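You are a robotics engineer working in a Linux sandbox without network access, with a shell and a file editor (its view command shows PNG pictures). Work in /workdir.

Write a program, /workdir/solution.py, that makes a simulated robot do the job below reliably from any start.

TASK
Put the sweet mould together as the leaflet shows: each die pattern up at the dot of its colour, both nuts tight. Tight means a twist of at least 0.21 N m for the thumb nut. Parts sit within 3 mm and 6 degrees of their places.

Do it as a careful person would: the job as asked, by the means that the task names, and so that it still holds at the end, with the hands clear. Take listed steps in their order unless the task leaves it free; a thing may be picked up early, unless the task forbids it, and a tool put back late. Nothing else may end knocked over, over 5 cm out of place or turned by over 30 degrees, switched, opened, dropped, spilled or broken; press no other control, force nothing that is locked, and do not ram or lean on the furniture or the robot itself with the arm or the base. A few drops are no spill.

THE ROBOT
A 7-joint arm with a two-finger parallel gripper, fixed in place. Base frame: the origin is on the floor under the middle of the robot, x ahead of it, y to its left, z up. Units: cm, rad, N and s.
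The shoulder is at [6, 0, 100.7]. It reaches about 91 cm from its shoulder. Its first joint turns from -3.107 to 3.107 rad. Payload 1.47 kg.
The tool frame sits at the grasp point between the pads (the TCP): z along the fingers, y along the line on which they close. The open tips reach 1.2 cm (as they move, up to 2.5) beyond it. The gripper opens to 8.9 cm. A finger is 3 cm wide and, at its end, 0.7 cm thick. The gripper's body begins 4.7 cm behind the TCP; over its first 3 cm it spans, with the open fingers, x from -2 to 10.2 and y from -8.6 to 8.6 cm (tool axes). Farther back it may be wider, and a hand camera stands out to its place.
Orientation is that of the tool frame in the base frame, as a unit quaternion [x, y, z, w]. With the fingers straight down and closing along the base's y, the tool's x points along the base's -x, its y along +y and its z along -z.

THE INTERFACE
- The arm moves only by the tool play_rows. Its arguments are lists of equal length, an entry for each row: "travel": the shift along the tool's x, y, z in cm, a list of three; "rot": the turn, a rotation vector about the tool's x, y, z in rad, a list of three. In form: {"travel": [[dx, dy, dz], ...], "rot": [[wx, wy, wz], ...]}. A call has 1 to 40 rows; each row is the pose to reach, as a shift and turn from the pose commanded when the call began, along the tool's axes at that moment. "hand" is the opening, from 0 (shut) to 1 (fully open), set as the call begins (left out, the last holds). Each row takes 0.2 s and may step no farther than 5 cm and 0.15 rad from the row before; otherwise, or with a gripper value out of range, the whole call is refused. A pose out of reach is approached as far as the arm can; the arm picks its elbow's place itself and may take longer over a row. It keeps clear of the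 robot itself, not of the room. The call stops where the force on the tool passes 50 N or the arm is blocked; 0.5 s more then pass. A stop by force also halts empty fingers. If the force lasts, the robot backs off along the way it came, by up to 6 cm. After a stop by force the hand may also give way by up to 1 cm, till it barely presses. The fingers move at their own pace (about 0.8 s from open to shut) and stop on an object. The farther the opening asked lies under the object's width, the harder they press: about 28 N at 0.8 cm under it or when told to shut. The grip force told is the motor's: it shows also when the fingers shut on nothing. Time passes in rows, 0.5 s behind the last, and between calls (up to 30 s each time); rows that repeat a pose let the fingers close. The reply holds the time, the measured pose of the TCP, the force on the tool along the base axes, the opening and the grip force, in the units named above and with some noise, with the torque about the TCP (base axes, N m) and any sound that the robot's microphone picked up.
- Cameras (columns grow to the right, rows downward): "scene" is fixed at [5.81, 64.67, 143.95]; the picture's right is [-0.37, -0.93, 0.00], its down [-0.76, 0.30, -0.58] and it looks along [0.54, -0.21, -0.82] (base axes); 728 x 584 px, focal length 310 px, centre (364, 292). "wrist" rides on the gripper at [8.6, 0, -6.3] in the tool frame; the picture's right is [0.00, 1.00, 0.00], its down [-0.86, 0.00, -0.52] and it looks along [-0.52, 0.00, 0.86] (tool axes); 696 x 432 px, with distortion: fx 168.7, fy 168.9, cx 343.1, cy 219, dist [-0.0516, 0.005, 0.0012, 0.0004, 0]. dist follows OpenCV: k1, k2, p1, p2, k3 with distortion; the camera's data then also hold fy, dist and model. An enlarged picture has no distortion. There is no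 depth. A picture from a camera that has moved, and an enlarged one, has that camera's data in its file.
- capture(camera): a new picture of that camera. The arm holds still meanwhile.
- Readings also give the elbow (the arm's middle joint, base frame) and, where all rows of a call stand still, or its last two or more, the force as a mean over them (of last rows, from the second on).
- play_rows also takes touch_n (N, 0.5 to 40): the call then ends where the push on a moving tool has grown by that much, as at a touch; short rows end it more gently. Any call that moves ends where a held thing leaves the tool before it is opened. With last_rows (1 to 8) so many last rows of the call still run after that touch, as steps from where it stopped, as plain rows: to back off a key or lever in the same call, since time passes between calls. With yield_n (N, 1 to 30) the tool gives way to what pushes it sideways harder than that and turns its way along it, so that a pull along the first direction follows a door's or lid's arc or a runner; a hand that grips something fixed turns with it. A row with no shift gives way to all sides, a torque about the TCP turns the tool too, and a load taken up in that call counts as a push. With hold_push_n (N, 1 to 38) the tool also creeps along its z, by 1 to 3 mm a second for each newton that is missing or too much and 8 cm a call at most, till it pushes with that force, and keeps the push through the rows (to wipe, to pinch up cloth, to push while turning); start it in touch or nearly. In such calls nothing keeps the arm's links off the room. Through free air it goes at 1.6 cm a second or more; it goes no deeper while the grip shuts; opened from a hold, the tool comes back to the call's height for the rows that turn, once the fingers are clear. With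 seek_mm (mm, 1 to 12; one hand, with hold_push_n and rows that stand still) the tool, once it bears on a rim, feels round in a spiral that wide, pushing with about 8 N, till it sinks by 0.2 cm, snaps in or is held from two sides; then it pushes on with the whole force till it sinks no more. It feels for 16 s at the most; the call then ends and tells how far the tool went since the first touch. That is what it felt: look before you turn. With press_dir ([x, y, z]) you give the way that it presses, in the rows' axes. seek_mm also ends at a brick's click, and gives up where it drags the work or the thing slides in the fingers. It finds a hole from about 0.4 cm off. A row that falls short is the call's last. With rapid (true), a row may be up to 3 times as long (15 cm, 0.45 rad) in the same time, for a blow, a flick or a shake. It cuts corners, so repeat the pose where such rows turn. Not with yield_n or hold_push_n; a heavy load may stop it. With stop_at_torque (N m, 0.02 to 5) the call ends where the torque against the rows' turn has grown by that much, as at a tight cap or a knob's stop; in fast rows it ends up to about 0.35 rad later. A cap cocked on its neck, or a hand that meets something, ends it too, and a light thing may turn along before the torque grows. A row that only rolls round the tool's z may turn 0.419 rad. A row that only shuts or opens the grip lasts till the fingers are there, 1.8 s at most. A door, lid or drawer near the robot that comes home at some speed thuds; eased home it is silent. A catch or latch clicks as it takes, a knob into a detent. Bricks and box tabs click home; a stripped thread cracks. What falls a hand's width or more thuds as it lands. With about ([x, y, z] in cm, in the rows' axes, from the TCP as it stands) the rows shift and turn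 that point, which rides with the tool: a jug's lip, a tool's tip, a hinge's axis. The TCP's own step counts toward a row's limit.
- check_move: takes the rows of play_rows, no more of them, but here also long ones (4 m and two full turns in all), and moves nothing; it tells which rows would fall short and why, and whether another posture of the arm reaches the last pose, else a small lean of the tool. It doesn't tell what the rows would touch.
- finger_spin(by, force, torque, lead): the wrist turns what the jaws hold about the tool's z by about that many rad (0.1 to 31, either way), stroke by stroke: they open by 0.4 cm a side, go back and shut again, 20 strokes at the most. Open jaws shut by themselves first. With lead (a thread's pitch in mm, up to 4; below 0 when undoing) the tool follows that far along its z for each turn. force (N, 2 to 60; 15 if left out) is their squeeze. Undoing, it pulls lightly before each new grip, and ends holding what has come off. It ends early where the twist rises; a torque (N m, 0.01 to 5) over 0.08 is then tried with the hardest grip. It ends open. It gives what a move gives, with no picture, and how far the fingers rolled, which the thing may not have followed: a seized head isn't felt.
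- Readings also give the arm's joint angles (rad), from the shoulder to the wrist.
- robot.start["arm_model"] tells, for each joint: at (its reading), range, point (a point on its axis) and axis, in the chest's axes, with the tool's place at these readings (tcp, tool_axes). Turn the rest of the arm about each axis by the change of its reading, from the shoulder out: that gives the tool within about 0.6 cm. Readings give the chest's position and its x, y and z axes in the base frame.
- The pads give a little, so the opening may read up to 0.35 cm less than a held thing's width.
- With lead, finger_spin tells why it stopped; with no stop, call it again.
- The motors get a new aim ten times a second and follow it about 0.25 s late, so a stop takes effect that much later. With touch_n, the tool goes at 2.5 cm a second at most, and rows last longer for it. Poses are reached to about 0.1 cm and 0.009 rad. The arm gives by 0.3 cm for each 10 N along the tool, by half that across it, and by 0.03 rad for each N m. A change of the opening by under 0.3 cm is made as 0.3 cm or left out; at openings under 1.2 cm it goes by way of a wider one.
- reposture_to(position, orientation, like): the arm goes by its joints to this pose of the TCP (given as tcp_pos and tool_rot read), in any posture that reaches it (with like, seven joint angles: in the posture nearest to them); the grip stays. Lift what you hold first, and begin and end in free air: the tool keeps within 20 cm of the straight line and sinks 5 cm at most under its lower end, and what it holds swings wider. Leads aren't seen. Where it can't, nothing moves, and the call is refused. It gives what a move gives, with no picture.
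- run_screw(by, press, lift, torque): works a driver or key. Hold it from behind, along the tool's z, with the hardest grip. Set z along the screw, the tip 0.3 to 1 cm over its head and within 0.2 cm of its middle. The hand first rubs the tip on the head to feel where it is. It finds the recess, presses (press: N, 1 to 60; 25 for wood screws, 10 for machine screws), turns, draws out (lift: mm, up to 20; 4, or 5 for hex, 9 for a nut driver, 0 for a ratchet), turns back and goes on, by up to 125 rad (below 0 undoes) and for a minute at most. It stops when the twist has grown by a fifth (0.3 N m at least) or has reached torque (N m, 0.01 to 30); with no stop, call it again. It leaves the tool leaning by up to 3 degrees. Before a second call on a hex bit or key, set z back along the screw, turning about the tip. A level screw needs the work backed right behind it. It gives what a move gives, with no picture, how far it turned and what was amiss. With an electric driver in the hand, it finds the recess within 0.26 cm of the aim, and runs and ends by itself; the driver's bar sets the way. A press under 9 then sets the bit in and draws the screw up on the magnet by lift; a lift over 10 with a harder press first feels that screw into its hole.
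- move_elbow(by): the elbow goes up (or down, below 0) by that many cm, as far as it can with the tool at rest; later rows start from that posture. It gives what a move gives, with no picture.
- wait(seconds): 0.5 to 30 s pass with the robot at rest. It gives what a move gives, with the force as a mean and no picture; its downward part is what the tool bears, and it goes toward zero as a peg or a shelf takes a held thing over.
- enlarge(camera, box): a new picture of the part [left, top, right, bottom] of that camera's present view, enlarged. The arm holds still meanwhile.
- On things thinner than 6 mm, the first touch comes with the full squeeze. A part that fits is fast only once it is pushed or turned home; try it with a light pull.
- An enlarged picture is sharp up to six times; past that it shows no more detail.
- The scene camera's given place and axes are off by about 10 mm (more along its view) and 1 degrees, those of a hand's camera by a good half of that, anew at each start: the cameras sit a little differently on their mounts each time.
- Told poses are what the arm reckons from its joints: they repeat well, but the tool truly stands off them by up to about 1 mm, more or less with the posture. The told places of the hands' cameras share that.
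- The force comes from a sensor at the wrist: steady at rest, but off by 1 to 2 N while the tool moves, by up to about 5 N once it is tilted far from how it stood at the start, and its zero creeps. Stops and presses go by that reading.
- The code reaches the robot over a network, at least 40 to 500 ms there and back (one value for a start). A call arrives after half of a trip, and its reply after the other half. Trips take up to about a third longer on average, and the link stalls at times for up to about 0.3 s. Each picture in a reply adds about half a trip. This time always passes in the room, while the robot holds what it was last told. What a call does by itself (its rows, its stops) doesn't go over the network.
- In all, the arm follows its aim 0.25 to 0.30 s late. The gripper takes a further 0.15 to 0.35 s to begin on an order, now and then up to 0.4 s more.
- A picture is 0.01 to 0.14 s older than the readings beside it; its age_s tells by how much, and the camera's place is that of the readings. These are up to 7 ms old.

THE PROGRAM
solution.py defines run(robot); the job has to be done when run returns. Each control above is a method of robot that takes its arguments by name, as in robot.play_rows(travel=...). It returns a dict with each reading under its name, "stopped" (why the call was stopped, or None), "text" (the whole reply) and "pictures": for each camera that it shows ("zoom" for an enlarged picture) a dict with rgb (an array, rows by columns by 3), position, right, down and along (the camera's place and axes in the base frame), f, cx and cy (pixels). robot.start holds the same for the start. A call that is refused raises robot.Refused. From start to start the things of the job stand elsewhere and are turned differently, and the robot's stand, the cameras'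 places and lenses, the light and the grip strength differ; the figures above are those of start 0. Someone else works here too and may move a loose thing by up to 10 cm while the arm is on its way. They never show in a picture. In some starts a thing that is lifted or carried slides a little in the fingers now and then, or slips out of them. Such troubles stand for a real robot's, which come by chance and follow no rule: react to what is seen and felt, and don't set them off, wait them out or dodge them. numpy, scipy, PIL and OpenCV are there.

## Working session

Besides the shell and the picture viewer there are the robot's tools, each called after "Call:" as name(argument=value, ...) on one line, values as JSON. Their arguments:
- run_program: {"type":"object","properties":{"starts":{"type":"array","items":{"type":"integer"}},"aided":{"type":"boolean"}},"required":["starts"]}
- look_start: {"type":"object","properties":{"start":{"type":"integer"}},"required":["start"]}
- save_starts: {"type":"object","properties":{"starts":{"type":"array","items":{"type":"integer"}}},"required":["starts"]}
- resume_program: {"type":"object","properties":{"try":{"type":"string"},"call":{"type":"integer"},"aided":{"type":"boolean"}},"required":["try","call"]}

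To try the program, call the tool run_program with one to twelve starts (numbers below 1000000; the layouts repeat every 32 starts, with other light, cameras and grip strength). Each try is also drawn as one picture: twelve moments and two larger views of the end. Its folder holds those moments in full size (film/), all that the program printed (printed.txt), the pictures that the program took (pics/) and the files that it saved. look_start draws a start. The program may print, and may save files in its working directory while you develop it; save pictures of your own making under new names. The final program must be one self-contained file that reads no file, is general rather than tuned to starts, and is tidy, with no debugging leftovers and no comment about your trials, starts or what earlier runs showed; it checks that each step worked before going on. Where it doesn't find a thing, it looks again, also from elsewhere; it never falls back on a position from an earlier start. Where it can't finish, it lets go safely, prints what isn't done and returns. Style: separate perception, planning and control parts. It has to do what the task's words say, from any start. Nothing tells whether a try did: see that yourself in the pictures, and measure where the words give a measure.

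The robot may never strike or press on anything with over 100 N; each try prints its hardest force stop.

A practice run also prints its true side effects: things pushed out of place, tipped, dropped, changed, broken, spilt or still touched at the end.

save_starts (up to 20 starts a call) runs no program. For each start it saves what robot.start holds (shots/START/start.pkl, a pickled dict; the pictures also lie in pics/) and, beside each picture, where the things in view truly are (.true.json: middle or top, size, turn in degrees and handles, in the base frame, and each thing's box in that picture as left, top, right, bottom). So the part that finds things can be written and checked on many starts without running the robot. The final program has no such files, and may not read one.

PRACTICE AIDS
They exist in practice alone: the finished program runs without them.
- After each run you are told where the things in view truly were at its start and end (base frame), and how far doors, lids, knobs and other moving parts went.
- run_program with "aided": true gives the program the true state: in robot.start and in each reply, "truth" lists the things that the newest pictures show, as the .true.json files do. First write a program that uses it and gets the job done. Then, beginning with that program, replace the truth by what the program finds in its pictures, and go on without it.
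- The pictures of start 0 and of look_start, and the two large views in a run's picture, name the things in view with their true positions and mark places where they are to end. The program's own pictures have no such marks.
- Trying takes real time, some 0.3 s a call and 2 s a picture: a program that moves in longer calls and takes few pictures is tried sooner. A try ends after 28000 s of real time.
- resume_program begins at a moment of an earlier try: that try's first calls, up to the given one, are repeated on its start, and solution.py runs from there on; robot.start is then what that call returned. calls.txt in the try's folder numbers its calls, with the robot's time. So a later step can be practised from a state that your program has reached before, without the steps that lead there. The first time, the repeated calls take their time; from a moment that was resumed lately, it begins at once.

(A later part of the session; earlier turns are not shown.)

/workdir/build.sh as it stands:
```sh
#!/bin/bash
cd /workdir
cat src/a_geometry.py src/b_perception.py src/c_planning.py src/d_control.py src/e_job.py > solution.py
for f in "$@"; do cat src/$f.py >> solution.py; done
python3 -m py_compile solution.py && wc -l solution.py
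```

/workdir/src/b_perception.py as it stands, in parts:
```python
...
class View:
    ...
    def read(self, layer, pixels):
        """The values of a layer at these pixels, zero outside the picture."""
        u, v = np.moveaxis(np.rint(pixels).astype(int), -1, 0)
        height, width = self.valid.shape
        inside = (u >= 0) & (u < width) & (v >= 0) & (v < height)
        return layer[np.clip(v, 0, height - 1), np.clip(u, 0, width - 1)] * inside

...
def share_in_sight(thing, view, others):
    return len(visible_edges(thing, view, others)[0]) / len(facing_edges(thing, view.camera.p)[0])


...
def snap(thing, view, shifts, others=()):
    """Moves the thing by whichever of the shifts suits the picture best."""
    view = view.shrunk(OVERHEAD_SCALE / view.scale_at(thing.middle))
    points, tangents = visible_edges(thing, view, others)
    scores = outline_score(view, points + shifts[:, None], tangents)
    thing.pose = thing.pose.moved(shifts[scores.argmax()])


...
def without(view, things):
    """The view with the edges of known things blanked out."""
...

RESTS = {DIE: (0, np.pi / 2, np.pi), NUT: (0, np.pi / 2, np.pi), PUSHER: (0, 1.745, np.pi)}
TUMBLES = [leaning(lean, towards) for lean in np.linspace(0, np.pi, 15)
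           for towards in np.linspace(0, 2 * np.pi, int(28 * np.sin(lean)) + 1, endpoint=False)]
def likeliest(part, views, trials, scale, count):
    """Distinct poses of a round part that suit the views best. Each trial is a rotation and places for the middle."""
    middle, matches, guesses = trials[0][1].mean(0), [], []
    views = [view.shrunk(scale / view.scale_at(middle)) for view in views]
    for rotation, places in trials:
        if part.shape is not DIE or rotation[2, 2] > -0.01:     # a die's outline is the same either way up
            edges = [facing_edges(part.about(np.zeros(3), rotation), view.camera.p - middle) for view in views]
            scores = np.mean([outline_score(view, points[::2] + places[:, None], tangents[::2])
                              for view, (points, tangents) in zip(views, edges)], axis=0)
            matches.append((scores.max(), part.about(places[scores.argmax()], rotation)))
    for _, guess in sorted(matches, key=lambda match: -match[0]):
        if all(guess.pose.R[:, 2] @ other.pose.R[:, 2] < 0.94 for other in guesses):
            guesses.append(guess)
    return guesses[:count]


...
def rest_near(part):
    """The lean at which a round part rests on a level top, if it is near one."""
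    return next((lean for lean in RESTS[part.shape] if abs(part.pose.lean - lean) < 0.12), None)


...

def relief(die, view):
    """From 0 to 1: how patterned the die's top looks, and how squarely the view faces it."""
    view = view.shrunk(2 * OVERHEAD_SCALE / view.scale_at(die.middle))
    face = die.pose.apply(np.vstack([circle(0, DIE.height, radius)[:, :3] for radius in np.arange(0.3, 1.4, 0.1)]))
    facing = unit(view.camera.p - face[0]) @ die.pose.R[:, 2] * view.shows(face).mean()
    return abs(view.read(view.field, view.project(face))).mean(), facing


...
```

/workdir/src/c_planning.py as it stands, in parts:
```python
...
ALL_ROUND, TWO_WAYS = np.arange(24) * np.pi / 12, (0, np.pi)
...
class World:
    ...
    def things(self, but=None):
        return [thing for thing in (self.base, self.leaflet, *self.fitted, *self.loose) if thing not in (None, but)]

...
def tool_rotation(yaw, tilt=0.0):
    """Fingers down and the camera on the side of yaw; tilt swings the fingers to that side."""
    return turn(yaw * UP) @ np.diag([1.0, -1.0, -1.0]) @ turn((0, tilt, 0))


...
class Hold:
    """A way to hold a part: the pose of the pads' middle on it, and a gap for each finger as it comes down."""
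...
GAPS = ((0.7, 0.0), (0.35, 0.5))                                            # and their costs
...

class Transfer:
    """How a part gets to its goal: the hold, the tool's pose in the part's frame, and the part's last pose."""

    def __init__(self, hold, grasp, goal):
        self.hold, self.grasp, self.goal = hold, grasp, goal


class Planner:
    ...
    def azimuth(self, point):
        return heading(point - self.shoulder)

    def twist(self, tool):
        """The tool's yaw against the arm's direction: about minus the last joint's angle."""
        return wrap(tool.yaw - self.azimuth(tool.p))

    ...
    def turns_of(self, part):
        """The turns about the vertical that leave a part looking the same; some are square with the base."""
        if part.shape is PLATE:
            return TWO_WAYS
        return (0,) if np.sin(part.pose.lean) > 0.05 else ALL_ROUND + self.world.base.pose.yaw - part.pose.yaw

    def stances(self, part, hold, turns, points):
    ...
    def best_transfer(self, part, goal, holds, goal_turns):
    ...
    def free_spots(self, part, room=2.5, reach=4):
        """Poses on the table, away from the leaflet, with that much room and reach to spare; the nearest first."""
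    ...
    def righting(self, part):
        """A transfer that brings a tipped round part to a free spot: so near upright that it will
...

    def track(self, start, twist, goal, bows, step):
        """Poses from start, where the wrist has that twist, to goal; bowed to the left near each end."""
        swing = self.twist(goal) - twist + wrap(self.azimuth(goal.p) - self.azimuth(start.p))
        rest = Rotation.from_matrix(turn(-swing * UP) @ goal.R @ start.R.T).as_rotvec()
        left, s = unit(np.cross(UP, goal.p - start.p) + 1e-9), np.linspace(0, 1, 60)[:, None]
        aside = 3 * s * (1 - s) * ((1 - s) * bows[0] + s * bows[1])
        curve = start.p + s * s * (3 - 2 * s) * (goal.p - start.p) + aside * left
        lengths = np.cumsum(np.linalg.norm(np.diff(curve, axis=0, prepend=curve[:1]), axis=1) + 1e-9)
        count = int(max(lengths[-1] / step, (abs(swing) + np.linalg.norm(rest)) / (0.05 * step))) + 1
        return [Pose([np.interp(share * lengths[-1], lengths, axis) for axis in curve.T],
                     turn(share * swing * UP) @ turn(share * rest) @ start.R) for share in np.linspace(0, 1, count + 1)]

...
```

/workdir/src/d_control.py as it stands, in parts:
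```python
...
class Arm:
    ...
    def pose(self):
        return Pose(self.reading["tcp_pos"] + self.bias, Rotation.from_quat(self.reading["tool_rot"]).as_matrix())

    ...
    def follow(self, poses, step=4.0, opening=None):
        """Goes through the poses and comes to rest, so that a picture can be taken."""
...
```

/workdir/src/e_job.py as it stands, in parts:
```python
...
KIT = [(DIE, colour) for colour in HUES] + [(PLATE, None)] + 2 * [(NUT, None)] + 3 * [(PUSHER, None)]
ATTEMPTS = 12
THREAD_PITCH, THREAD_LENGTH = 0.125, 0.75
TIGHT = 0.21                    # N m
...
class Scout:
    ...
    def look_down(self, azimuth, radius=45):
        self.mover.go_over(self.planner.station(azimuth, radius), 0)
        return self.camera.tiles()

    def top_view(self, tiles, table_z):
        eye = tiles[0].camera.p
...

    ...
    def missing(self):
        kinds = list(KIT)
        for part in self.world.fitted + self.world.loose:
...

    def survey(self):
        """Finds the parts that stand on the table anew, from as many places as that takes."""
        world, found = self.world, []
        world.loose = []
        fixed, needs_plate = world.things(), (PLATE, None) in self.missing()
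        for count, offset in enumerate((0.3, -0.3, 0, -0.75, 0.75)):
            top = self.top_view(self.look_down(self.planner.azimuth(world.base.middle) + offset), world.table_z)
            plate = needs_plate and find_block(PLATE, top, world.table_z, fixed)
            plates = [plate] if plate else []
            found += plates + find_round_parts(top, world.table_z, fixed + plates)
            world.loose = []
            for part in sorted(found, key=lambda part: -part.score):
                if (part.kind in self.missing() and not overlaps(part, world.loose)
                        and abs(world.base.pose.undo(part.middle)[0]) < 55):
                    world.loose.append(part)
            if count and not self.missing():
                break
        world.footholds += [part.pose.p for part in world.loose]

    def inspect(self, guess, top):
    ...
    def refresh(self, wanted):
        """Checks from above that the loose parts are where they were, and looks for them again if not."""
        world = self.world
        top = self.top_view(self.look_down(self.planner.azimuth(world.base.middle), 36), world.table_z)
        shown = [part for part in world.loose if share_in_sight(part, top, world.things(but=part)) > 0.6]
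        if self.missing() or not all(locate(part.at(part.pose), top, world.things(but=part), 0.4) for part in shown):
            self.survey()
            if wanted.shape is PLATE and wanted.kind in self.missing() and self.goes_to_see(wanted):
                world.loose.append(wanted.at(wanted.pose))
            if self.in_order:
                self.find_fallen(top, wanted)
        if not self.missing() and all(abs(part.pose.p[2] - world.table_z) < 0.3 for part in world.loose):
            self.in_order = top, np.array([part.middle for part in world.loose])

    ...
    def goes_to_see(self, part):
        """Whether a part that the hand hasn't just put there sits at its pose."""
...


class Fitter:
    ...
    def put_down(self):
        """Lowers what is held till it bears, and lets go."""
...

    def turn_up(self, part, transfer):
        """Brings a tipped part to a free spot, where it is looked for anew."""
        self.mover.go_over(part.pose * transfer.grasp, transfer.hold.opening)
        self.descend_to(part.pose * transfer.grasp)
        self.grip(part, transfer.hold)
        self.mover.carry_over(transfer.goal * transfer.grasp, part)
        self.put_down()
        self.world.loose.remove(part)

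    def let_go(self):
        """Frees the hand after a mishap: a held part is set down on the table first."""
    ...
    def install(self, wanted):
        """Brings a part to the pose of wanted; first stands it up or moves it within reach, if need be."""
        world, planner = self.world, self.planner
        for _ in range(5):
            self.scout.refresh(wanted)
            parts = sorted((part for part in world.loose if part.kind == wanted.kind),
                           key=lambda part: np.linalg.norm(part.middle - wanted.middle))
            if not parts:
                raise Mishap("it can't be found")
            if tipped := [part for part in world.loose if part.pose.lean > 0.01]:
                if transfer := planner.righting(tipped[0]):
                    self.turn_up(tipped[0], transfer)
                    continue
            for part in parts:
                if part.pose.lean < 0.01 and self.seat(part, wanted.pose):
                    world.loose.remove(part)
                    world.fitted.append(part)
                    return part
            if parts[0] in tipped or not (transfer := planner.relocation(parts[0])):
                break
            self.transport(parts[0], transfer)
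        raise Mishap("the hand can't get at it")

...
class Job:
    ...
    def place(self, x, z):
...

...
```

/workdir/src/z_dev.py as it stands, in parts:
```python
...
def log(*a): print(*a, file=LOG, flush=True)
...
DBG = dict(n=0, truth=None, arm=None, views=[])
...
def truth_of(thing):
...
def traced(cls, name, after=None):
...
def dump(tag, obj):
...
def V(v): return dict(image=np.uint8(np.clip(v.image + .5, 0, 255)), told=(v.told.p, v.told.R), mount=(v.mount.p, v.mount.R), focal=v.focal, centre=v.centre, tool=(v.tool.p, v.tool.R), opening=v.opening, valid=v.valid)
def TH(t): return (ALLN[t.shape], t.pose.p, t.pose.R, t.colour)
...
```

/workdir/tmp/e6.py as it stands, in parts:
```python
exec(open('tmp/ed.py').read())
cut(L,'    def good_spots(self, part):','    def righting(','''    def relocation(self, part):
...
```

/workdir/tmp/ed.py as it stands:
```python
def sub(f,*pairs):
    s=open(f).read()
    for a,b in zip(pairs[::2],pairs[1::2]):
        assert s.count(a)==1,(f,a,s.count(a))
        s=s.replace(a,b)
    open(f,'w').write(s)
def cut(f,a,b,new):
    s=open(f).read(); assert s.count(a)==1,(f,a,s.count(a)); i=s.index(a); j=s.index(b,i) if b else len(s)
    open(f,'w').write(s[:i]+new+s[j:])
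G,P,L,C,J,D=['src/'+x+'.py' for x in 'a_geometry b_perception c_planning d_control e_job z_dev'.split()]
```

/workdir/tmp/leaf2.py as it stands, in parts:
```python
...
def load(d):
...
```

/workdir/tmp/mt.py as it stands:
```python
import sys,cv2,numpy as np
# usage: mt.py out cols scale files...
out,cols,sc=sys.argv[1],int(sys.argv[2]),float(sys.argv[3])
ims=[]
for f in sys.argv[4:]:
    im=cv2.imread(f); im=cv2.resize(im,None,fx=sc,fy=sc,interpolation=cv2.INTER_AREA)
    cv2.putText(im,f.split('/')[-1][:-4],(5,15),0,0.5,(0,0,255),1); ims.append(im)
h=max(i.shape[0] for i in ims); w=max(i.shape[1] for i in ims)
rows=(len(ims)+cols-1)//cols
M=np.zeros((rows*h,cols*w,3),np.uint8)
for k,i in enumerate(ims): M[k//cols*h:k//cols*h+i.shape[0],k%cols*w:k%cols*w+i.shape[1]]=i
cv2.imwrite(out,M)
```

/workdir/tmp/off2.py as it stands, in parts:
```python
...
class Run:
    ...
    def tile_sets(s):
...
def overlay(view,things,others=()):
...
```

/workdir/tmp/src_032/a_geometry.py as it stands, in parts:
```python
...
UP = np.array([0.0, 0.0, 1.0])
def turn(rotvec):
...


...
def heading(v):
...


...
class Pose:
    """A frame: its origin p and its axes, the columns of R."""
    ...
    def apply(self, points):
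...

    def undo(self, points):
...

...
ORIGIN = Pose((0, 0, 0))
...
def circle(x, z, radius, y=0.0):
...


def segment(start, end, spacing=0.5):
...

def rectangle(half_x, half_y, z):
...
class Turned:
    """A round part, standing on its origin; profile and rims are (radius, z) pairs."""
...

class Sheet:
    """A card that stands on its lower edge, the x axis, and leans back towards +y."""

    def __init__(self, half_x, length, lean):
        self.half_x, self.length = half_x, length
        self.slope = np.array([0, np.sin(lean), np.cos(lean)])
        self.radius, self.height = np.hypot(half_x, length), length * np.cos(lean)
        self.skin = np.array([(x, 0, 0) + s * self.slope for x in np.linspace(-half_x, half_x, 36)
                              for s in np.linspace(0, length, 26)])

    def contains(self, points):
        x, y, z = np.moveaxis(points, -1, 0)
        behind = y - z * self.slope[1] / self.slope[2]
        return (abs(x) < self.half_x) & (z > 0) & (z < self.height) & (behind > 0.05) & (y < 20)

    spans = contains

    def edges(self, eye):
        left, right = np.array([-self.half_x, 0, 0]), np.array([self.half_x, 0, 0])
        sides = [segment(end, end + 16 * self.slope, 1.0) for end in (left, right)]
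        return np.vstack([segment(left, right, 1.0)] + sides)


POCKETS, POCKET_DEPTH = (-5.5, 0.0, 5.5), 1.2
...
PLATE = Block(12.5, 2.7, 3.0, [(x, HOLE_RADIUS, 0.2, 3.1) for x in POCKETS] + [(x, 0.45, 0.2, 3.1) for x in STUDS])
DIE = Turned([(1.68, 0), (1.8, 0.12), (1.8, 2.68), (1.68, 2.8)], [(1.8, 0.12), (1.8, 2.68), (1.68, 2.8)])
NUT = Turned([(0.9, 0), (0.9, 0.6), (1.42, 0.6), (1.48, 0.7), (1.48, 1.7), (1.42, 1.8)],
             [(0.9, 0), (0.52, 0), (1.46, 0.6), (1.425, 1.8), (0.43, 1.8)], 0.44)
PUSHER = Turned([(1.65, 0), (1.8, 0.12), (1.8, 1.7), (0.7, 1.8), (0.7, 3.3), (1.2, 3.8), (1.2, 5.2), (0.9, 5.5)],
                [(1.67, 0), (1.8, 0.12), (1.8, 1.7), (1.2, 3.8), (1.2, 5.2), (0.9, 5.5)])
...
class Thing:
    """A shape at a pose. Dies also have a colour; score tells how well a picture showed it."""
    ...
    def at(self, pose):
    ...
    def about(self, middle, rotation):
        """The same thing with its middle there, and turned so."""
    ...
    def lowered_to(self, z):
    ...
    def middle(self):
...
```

```bash
cd /workdir && grep -h PLATE runs/031_*/printed.txt; for d in runs/031_*; do cp $d/dropped.jpg tmp/dr_$(basename $d | cut -d_ -f2).jpg; done; python3 tmp/mt.py tmp/m.jpg 4 0.7 tmp/dr_start*.jpg; python3 - <<'E'
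import pickle
d=pickle.load(open('/workdir/runs/034_start204/d035_changes.pkl','rb'))
print([t for t in d['truth'] if 'plate' in t['name']])
E
```

```text
PLATE [  0.259 -10.991   1.495] tilt 180 dropped at [ 0.242 -1.953  8.719]
PLATE [ -0.46  -11.131   1.484] tilt 180 dropped at [-0.61  -1.374  8.736]
PLATE [-0.232 -9.319  1.495] tilt 0 dropped at [-0.33  -9.146  4.141]
PLATE [ -5.559 -10.988   2.769] tilt 90 dropped at [-4.348 -6.21   8.61 ]
PLATE [ -1.053 -13.357   1.486] tilt 180 dropped at [-0.653 -5.267  8.7  ]
PLATE [3.043 7.629 2.677] tilt 32 dropped at [2.707 3.975 8.683]
PLATE [ -0.304 -11.613   1.459] tilt 180 dropped at [ 0.151 -1.142  8.689]
PLATE [-0.64  -9.052  1.666] tilt 180 dropped at [-0.187 -1.677  8.734]
[{'name': 'mould plate', 'centre': [49.9, 13.2, 76.7], 'size': [25.0, 5.4, 3.0], 'yaw': 93.0, 'tilt': 90, 'foot_top_z': [74.0, 79.4]}]
```

View /workdir/tmp/m.jpg

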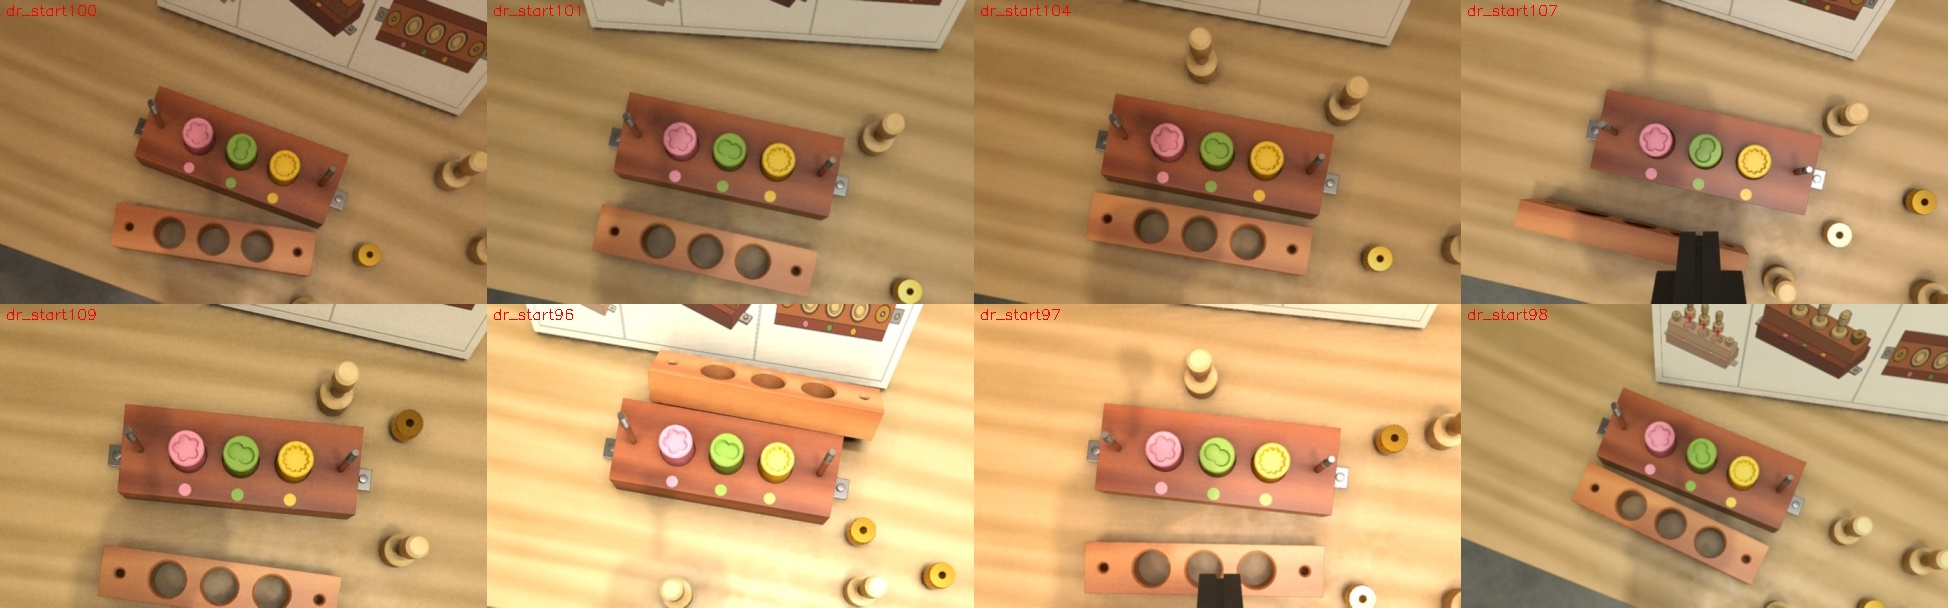

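```bash
cd /workdir && cp -r src tmp/src_034 && cat > tmp/e7.py <<'E'
exec(open('tmp/ed.py').read())
sub(G,'''class Sheet:''','''class TumbledBlock(Block):
    """A board that may show any of its sides, and so any of its edges."""

    def edges(self, eye):
        corners = itertools.product((-self.half_x, self.half_x), (-self.half_y, self.half_y))
        return np.vstack([self.top_edges, rectangle(self.half_x, self.half_y, 0)]
                         + [circle(x, 0, radius + chamfer) for x, radius, chamfer, _ in self.holes]
                         + [segment((x, y, 0), (x, y, self.height)) for x, y in corners])


class Sheet:''',
'''DIE = Turned(''','''TUMBLED_PLATE = TumbledBlock(PLATE.half_x, PLATE.half_y, PLATE.height, PLATE.holes)
DIE = Turned(''')
sub(P,'''RESTS = {DIE: (0, np.pi / 2, np.pi), NUT: (0, np.pi / 2, np.pi), PUSHER: (0, 1.745, np.pi)}
''','''RESTS = {shape: (0, 1.745 if shape is PUSHER else np.pi / 2, np.pi) for shape in (DIE, NUT, PUSHER, TUMBLED_PLATE)}
''',
'''    """Distinct poses of a round part that suit the views best. Each trial is a rotation and places for the middle."""''',
'''    """Distinct poses of a part that suit the views best. Each trial is a rotation and places for the middle."""''',
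'''    """The lean at which a round part rests on a level top, if it is near one."""''',
'''    """The lean at which a part rests on a level top, if it is near one."""''',
'''def relief(die, view):''','''def find_tumbled_plate(views, base, others):
    """The plate, where it stands on its side or is propped up alongside the base; or None."""
    views, plate, guesses = [without(view, others) for view in views], Thing(TUMBLED_PLATE, ORIGIN), []
    for side in (-1, 1):
        line_across, trials = np.outer(side * np.arange(4, 20, 0.15), (0, 1, 0)), []
        for yaw, roll in itertools.product(np.arange(-0.5, 0.5, 0.035), np.pi * np.arange(-5, 7) / 12):
            rotation = turn(yaw * UP) @ turn((roll, 0, 0))
            height = plate.about(ORIGIN.p, rotation).lowered_to(0).middle
            trials.append((base.pose.R @ rotation, base.pose.apply(line_across + height)))
        guesses += likeliest(plate, views, trials, 6, 4)
    for guess in guesses:
        snap(guess, views[0], np.outer(np.arange(-12, 12, 0.1), guess.pose.R[:, 0]), others)
    best = best_fit(guesses, views, others, base.pose.p[2])
    return Thing(PLATE, best.pose) if best.score > 0.4 else None


def relief(die, view):''')
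E
python3 tmp/e7.py && cat > tmp/t.py <<'E'
exec(open('tmp/off2.py').read())
r=Run('runs/034_start204'); K=[k for k in r.tile_sets() if r.times[k]>285][:6]; ims=[]
tops=[r.top(k) for k in K]; B=r.base.pose
o=[r.base]+[Thing(DIE,B*Pose((x,0,1.6))) for x in POCKETS]
_bf=best_fit
def best_fit(g,*a):
    b=_bf(g,*a)
    for x in g: print('   ',B.undo(x.middle),'%.0f %.2f'%(np.degrees(x.pose.lean),x.score))
    return b
for sel in ([0,1,2],[1,2,0,3],[0,1,2,3,4,5]):
    t0=time.time(); p=find_tumbled_plate([tops[i] for i in sel],r.base,o); print(sel,time.time()-t0,p and (p.middle,np.degrees(p.pose.yaw),np.degrees(p.pose.lean)))
for top in tops: ims.append(overlay(top,[Thing(TUMBLED_PLATE,p.pose)])[260:860,260:860])
cv2.imwrite('tmp/m.jpg',np.vstack([np.hstack(ims[:3]),np.hstack(ims[3:])]))
E
python3 tmp/t.py
```

```text
    [  3.35 -11.3    2.64] 90 0.74
    [ 1.37 -6.77  2.57] 76 -0.13
    [ 1.1  -8.86  2.66] 89 -0.48
    [ 12.1  -18.63   2.65] 66 -0.16
    [ 7.59 14.18  1.53] 50 -0.95
    [0.06 6.68 2.69] 71 -0.90
    [-6.39  3.7   2.75] 61 -0.42
    [4.97 5.66 2.82] 97 0.04
[0, 1, 2] 25.5477032661438 (array([49.82, 13.13, 76.64]), np.float64(-86.66063345689581), np.float64(90.18611089260989))
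    [  3.34 -11.26   2.66] 91 0.76
    [ 0.21 -6.5   1.47] 76 -2.92
    [ 1.18 -9.58  2.88] 90 0.19
    [ 6.67 -7.89  2.73] 87 -0.06
    [ 3.37 14.53  1.49] 50 -0.98
    [-0.47  6.66  2.42] 74 -0.25
    [ 5.34 16.26  2.82] 60 0.04
    [-7.55  5.72  2.69] 91 -0.01
[1, 2, 0, 3] 34.99554514884949 (array([49.86, 13.14, 76.66]), np.float64(-86.62224466128406), np.float64(90.99923996505416))
    [  3.45 -11.24   2.54] 91 0.75
    [ 1.13 -6.69  2.89] 74 0.10
    [ 1.75 -6.88  2.95] 74 -0.17
    [ 0.08 -9.9   2.69] 89 0.17
    [ 7.36 13.56  2.38] 47 -0.29
    [0.04 6.51 2.93] 74 0.02
    [ 9.93 14.11  3.17] 59 0.05
    [-2.85  4.57  3.54] 60 -0.06
[0, 1, 2, 3, 4, 5] 59.53637886047363 (array([49.88, 13.03, 76.53]), np.float64(-86.65575574792818), np.float64(90.75930495003801))
```

View /workdir/tmp/m.jpg

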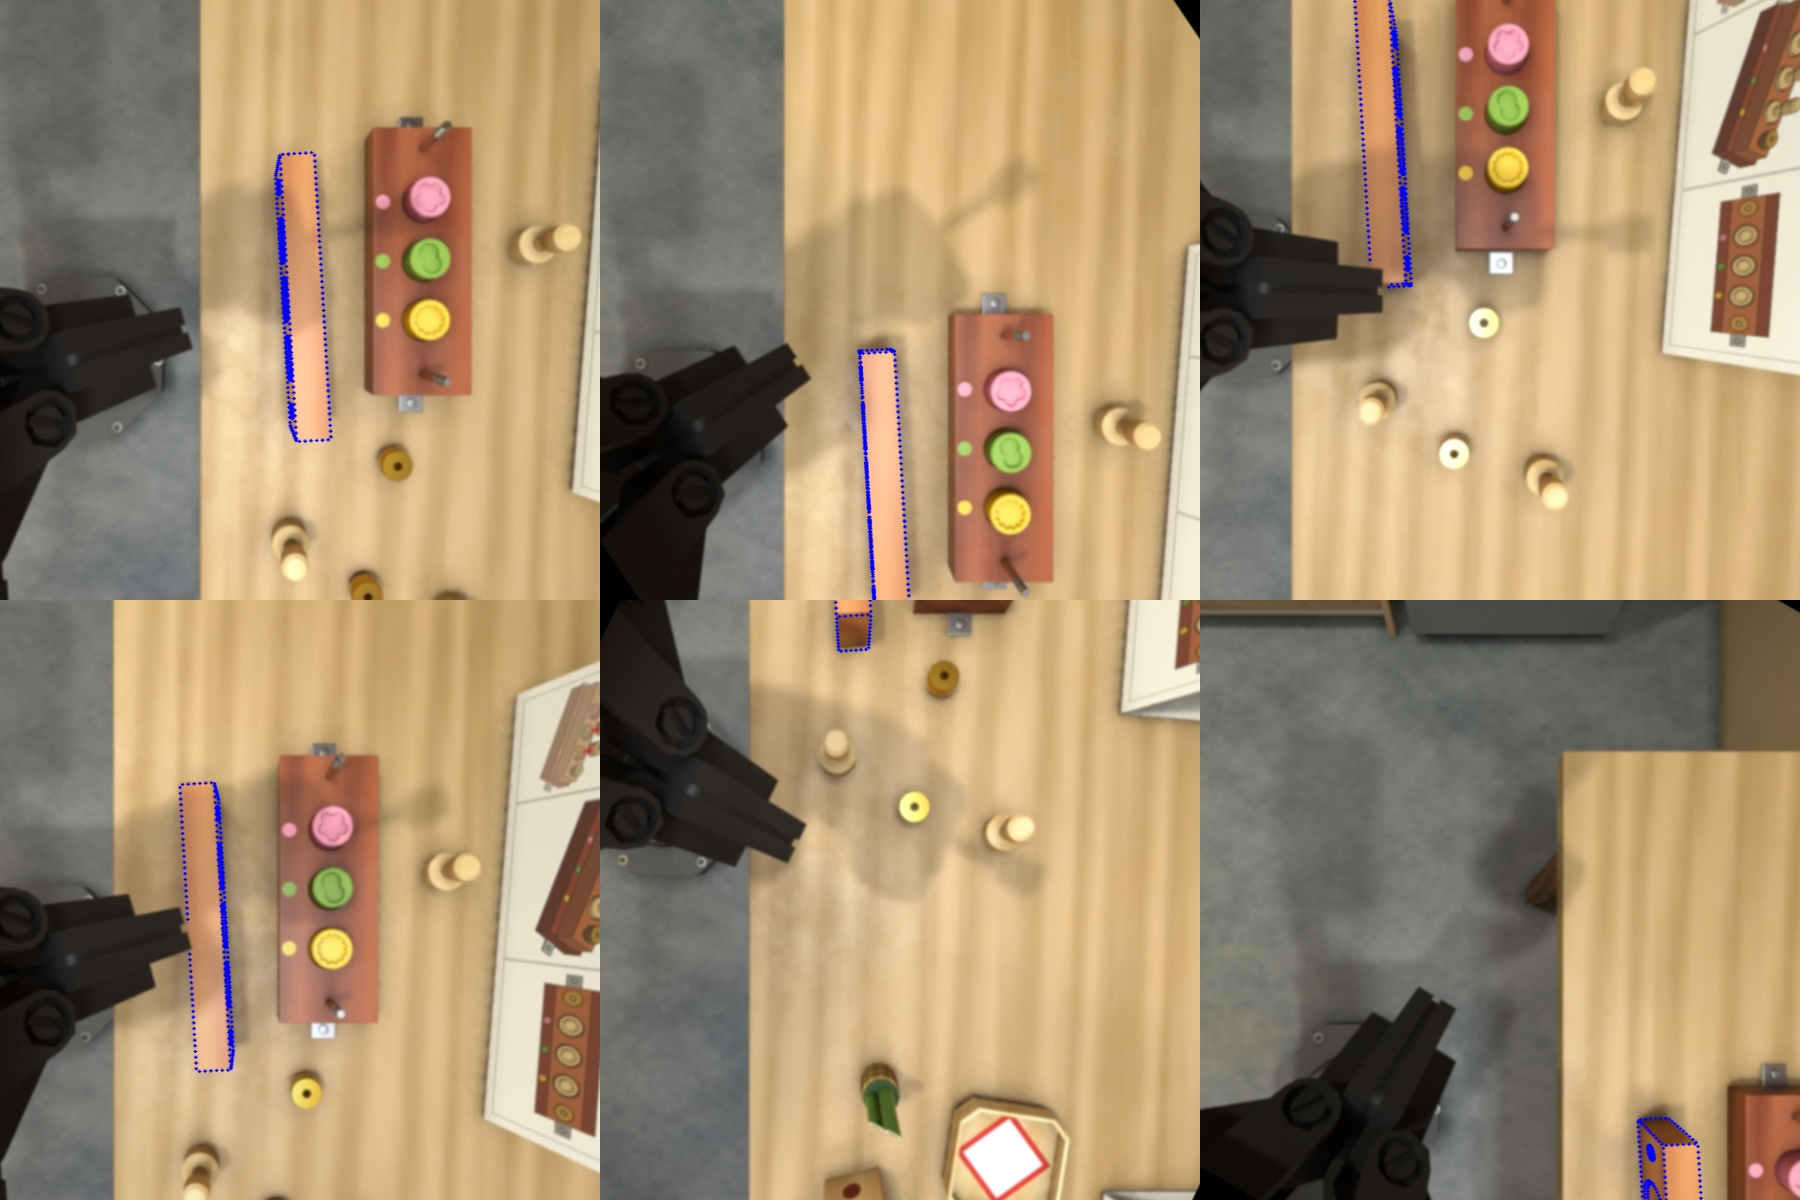

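```bash
cd /workdir && cat > tmp/e8.py <<'E'
exec(open('tmp/ed.py').read())
sub(L,'''class Transfer:''','''def tumbled_plate_holds():
    """The holds for a plate that isn't flat: across its width, or across its thickness from either side."""
    sides = [(0, PLATE.height / 2, 2 * PLATE.half_y)] + [(k * np.pi / 2, PLATE.half_y, PLATE.height) for k in (-1, 1)]
    return [Hold(Pose(PLATE.height / 2 * UP, turn((roll, 0, 0))) * Pose((depth - 1) * UP, tool_rotation(yaw)),
                 width, gap, cost) for (gap, cost), (roll, depth, width), yaw in itertools.product(GAPS, sides, TWO_WAYS)]


class Transfer:''',
'''        if part.shape is PLATE:
            return TWO_WAYS
        return (0,) if np.sin(part.pose.lean) > 0.05 else ALL_ROUND + self.world.base.pose.yaw - part.pose.yaw
''','''        if np.sin(part.pose.lean) > 0.05:
            return (0,)
        return TWO_WAYS if part.shape is PLATE else ALL_ROUND + self.world.base.pose.yaw - part.pose.yaw
''',
'''    def track(self,''','''    def laying_down(self, plate):
        """A transfer that brings a tumbled plate to a free spot: flat, or tilted so that it falls flat; or None."""
        for room, roll in itertools.product((2.5, 1.5), (0, 0.7, -0.7)):
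            for spot in itertools.islice(self.free_spots(plate, room), 0, 9, 4):
                goal = plate.about(spot.p, spot.R @ turn((roll, 0, 0))).lowered_to(self.world.table_z).pose
                if transfer := self.best_transfer(plate, goal, tumbled_plate_holds(), TWO_WAYS):
                    return transfer
        return None

    def track(self,''')
sub(J,'''ATTEMPTS = 12
''','''STATIONS = ((0.3, 45), (-0.3, 45), (-0.25, 32), (0.25, 32), (0, 45), (-0.75, 40), (0.75, 40))   # from the base; radius
ATTEMPTS = 12
''',
'''        """Finds the parts that stand on the table anew, from as many places as that takes."""
        world, found = self.world, []
''','''        """Finds the parts that stand on the table anew, from as many places as that takes; gives those views."""
        world, found, tops = self.world, [], []
''',
'''        for count, offset in enumerate((0.3, -0.3, 0, -0.75, 0.75)):
            top = self.top_view(self.look_down(self.planner.azimuth(world.base.middle) + offset), world.table_z)
''','''        for offset, radius in STATIONS:
            top = self.top_view(self.look_down(self.planner.azimuth(world.base.middle) + offset, radius), world.table_z)
            tops.append(top)
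''',
'''            if count and not self.missing():
                break
        world.footholds += [part.pose.p for part in world.loose]
''','''            if tops[1:] and not self.missing():
                break
        world.footholds += [part.pose.p for part in world.loose]
        return tops

    def find_fallen_plate(self, tops, wanted):
        """Looks for a plate that doesn't lie flat on the table; it may have dropped straight into its place."""
        world = self.world
        if plate := find_tumbled_plate(tops, world.base, world.things()):
            world.loose.append(plate)
        elif wanted.shape is PLATE and self.goes_to_see(wanted):
            world.loose.append(wanted.at(wanted.pose))
''',
'''        top = self.top_view(self.look_down(self.planner.azimuth(world.base.middle), 36), world.table_z)
''','''        radius = np.clip(np.linalg.norm((world.base.middle - self.planner.shoulder)[:2]) - 17, 32, 37)
        top = self.top_view(self.look_down(self.planner.azimuth(world.base.middle), radius), world.table_z)
''',
'''            self.survey()
            if wanted.shape is PLATE and wanted.kind in self.missing() and self.goes_to_see(wanted):
                world.loose.append(wanted.at(wanted.pose))
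''','''            tops = self.survey()
            if (PLATE, None) in self.missing():
                self.find_fallen_plate([top] + tops[:2], wanted)
''',
'''        self.put_down()
        self.world.loose.remove(part)
''','''        self.put_down()
        self.arm.follow([self.arm.aim * Pose(-3 * UP)], 0.6)
        self.world.loose.remove(part)
''',
'''                if transfer := planner.righting(tipped[0]):
''','''                if transfer := (planner.laying_down if tipped[0].shape is PLATE else planner.righting)(tipped[0]):
''')
open(D,'a').write('''traced(Planner, 'laying_down', lambda s, r, part: r and 'lean %.2f -> %.2f at %s w %.1f open %.1f toollean %.2f %.2f twists %.2f %.2f' % (part.pose.lean, r.goal.lean, s.world.base.pose.undo(r.goal.p), r.hold.width, r.hold.opening, np.pi - (part.pose * r.grasp).lean, np.pi - (r.goal * r.grasp).lean, s.twist(part.pose * r.grasp), s.twist(r.goal * r.grasp)))
_ftp = find_tumbled_plate
def find_tumbled_plate(views, base, others):
    name = dump('plate', dict(views=[V(v) for v in views], others=[TH(o) for o in others], truth=DBG['truth']))
    r = _ftp(views, base, others); log('  tumbled plate', name, '%.2f' % DBG['score'], r and (base.pose.undo(r.middle), np.degrees(r.pose.lean), truth_of(r)))
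    if r: cv2.imwrite(name + '.jpg', overlay(views[0], [Thing(TUMBLED_PLATE, r.pose)], others)[260:860, 260:860])
    return r
''')
E
python3 tmp/e8.py && ./build.sh z_dev && cat > tmp/t.py <<'E'
exec(open('tmp/off2.py').read())
r=Run('runs/034_start198'); K=[k for k in r.tile_sets() if r.times[k]>160][:6]
top=r.top(K[5]); sh=np.array([6,0,0]); az0=heading(top.tool.p-sh); r0=np.linalg.norm((top.tool.p-sh)[:2]); print(az0,r0)
for shape in (NUT,PUSHER):
  for rad in list(range(28,44,2))+[48,56,64,72,80]:
    row=''
    for a in np.arange(-1.3,1.31,.05):
        n=0
        for off,R in STATIONS:
            p=np.array([rad*np.cos(a-off)-R+r0,rad*np.sin(a-off),0]); t=Thing(shape,Pose(sh+turn(az0*UP)@p+r.z*UP))
            n+=share_in_sight(t,top,[])>.6
        row+=str(n)
    print(rad,row)
E
python3 tmp/t.py
```

```text
1924 solution.py
0.24633996144901388 36.01729406998067
28 11111111112222222111122233212111112222222222222111122
30 21112222222222233332222333433231123322222222233322222
32 22222332232222343333233334445544534443323333433322222
34 22222334333223444334555454455565555565444444544433322
36 22323444433444654556665666665666665666554444554443332
38 23334445554456666556666666666666665666664455554444332
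40 33334455554466666566666666666666666666665455555444333
42 33344555555666666666667766667766667766666655555544333
48 33345555566666667777777777777777777776666666555555433
56 33333344455566666666777777777777777777666666655555533
64 11333333444455666666666777777777777776666666665444443
72 11113333334444556666666677777766666666654444443332221
80 11111333333444455666666666666666666544444433322211111
28 11111111112222222111222222211111112222222222221111222
30 21111112222222233232222333344221122222222222233122222
32 22222232222222333333233334445543334442223332333222222
34 22222233333222444333455444455555455554344443444432222
36 22223344334345555455665666665666655666544445544433322
38 22333444544445666555666666666666665666644445544443322
40 23334445555556666556666666666666666666666555555443333
42 33334455555566666666667766667766667766666655555544333
48 33334455556666666677777777777777777776666665555554333
56 23333334445556666666677777777777777777666666655555433
64 11133333344445566666666677777777776666666654444443332
72 11111333333444455666666667776666666665444444333222111
80 11111133333344445555555554665555554344444333222111111
```

```bash
cd /workdir && ls && wc -l src/*.py && cat build.sh && awk 'length>120{print FILENAME": "FNR": "length}' src/[a-e]_*.py
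```

```text
__pycache__
build.sh
pics
runs
shots
solution.py
src
src_v1
start0
tmp
   297 src/a_geometry.py
   511 src/b_perception.py
   338 src/c_planning.py
   149 src/d_control.py
   482 src/e_job.py
   147 src/z_dev.py
    19 src/z_drop.py
    31 src/z_plate.py
  1974 total
#!/bin/bash
cd /workdir
cat src/a_geometry.py src/b_perception.py src/c_planning.py src/d_control.py src/e_job.py > solution.py
for f in "$@"; do cat src/$f.py >> solution.py; done
python3 -m py_compile solution.py && wc -l solution.py
src/c_planning.py: 123: 122
```

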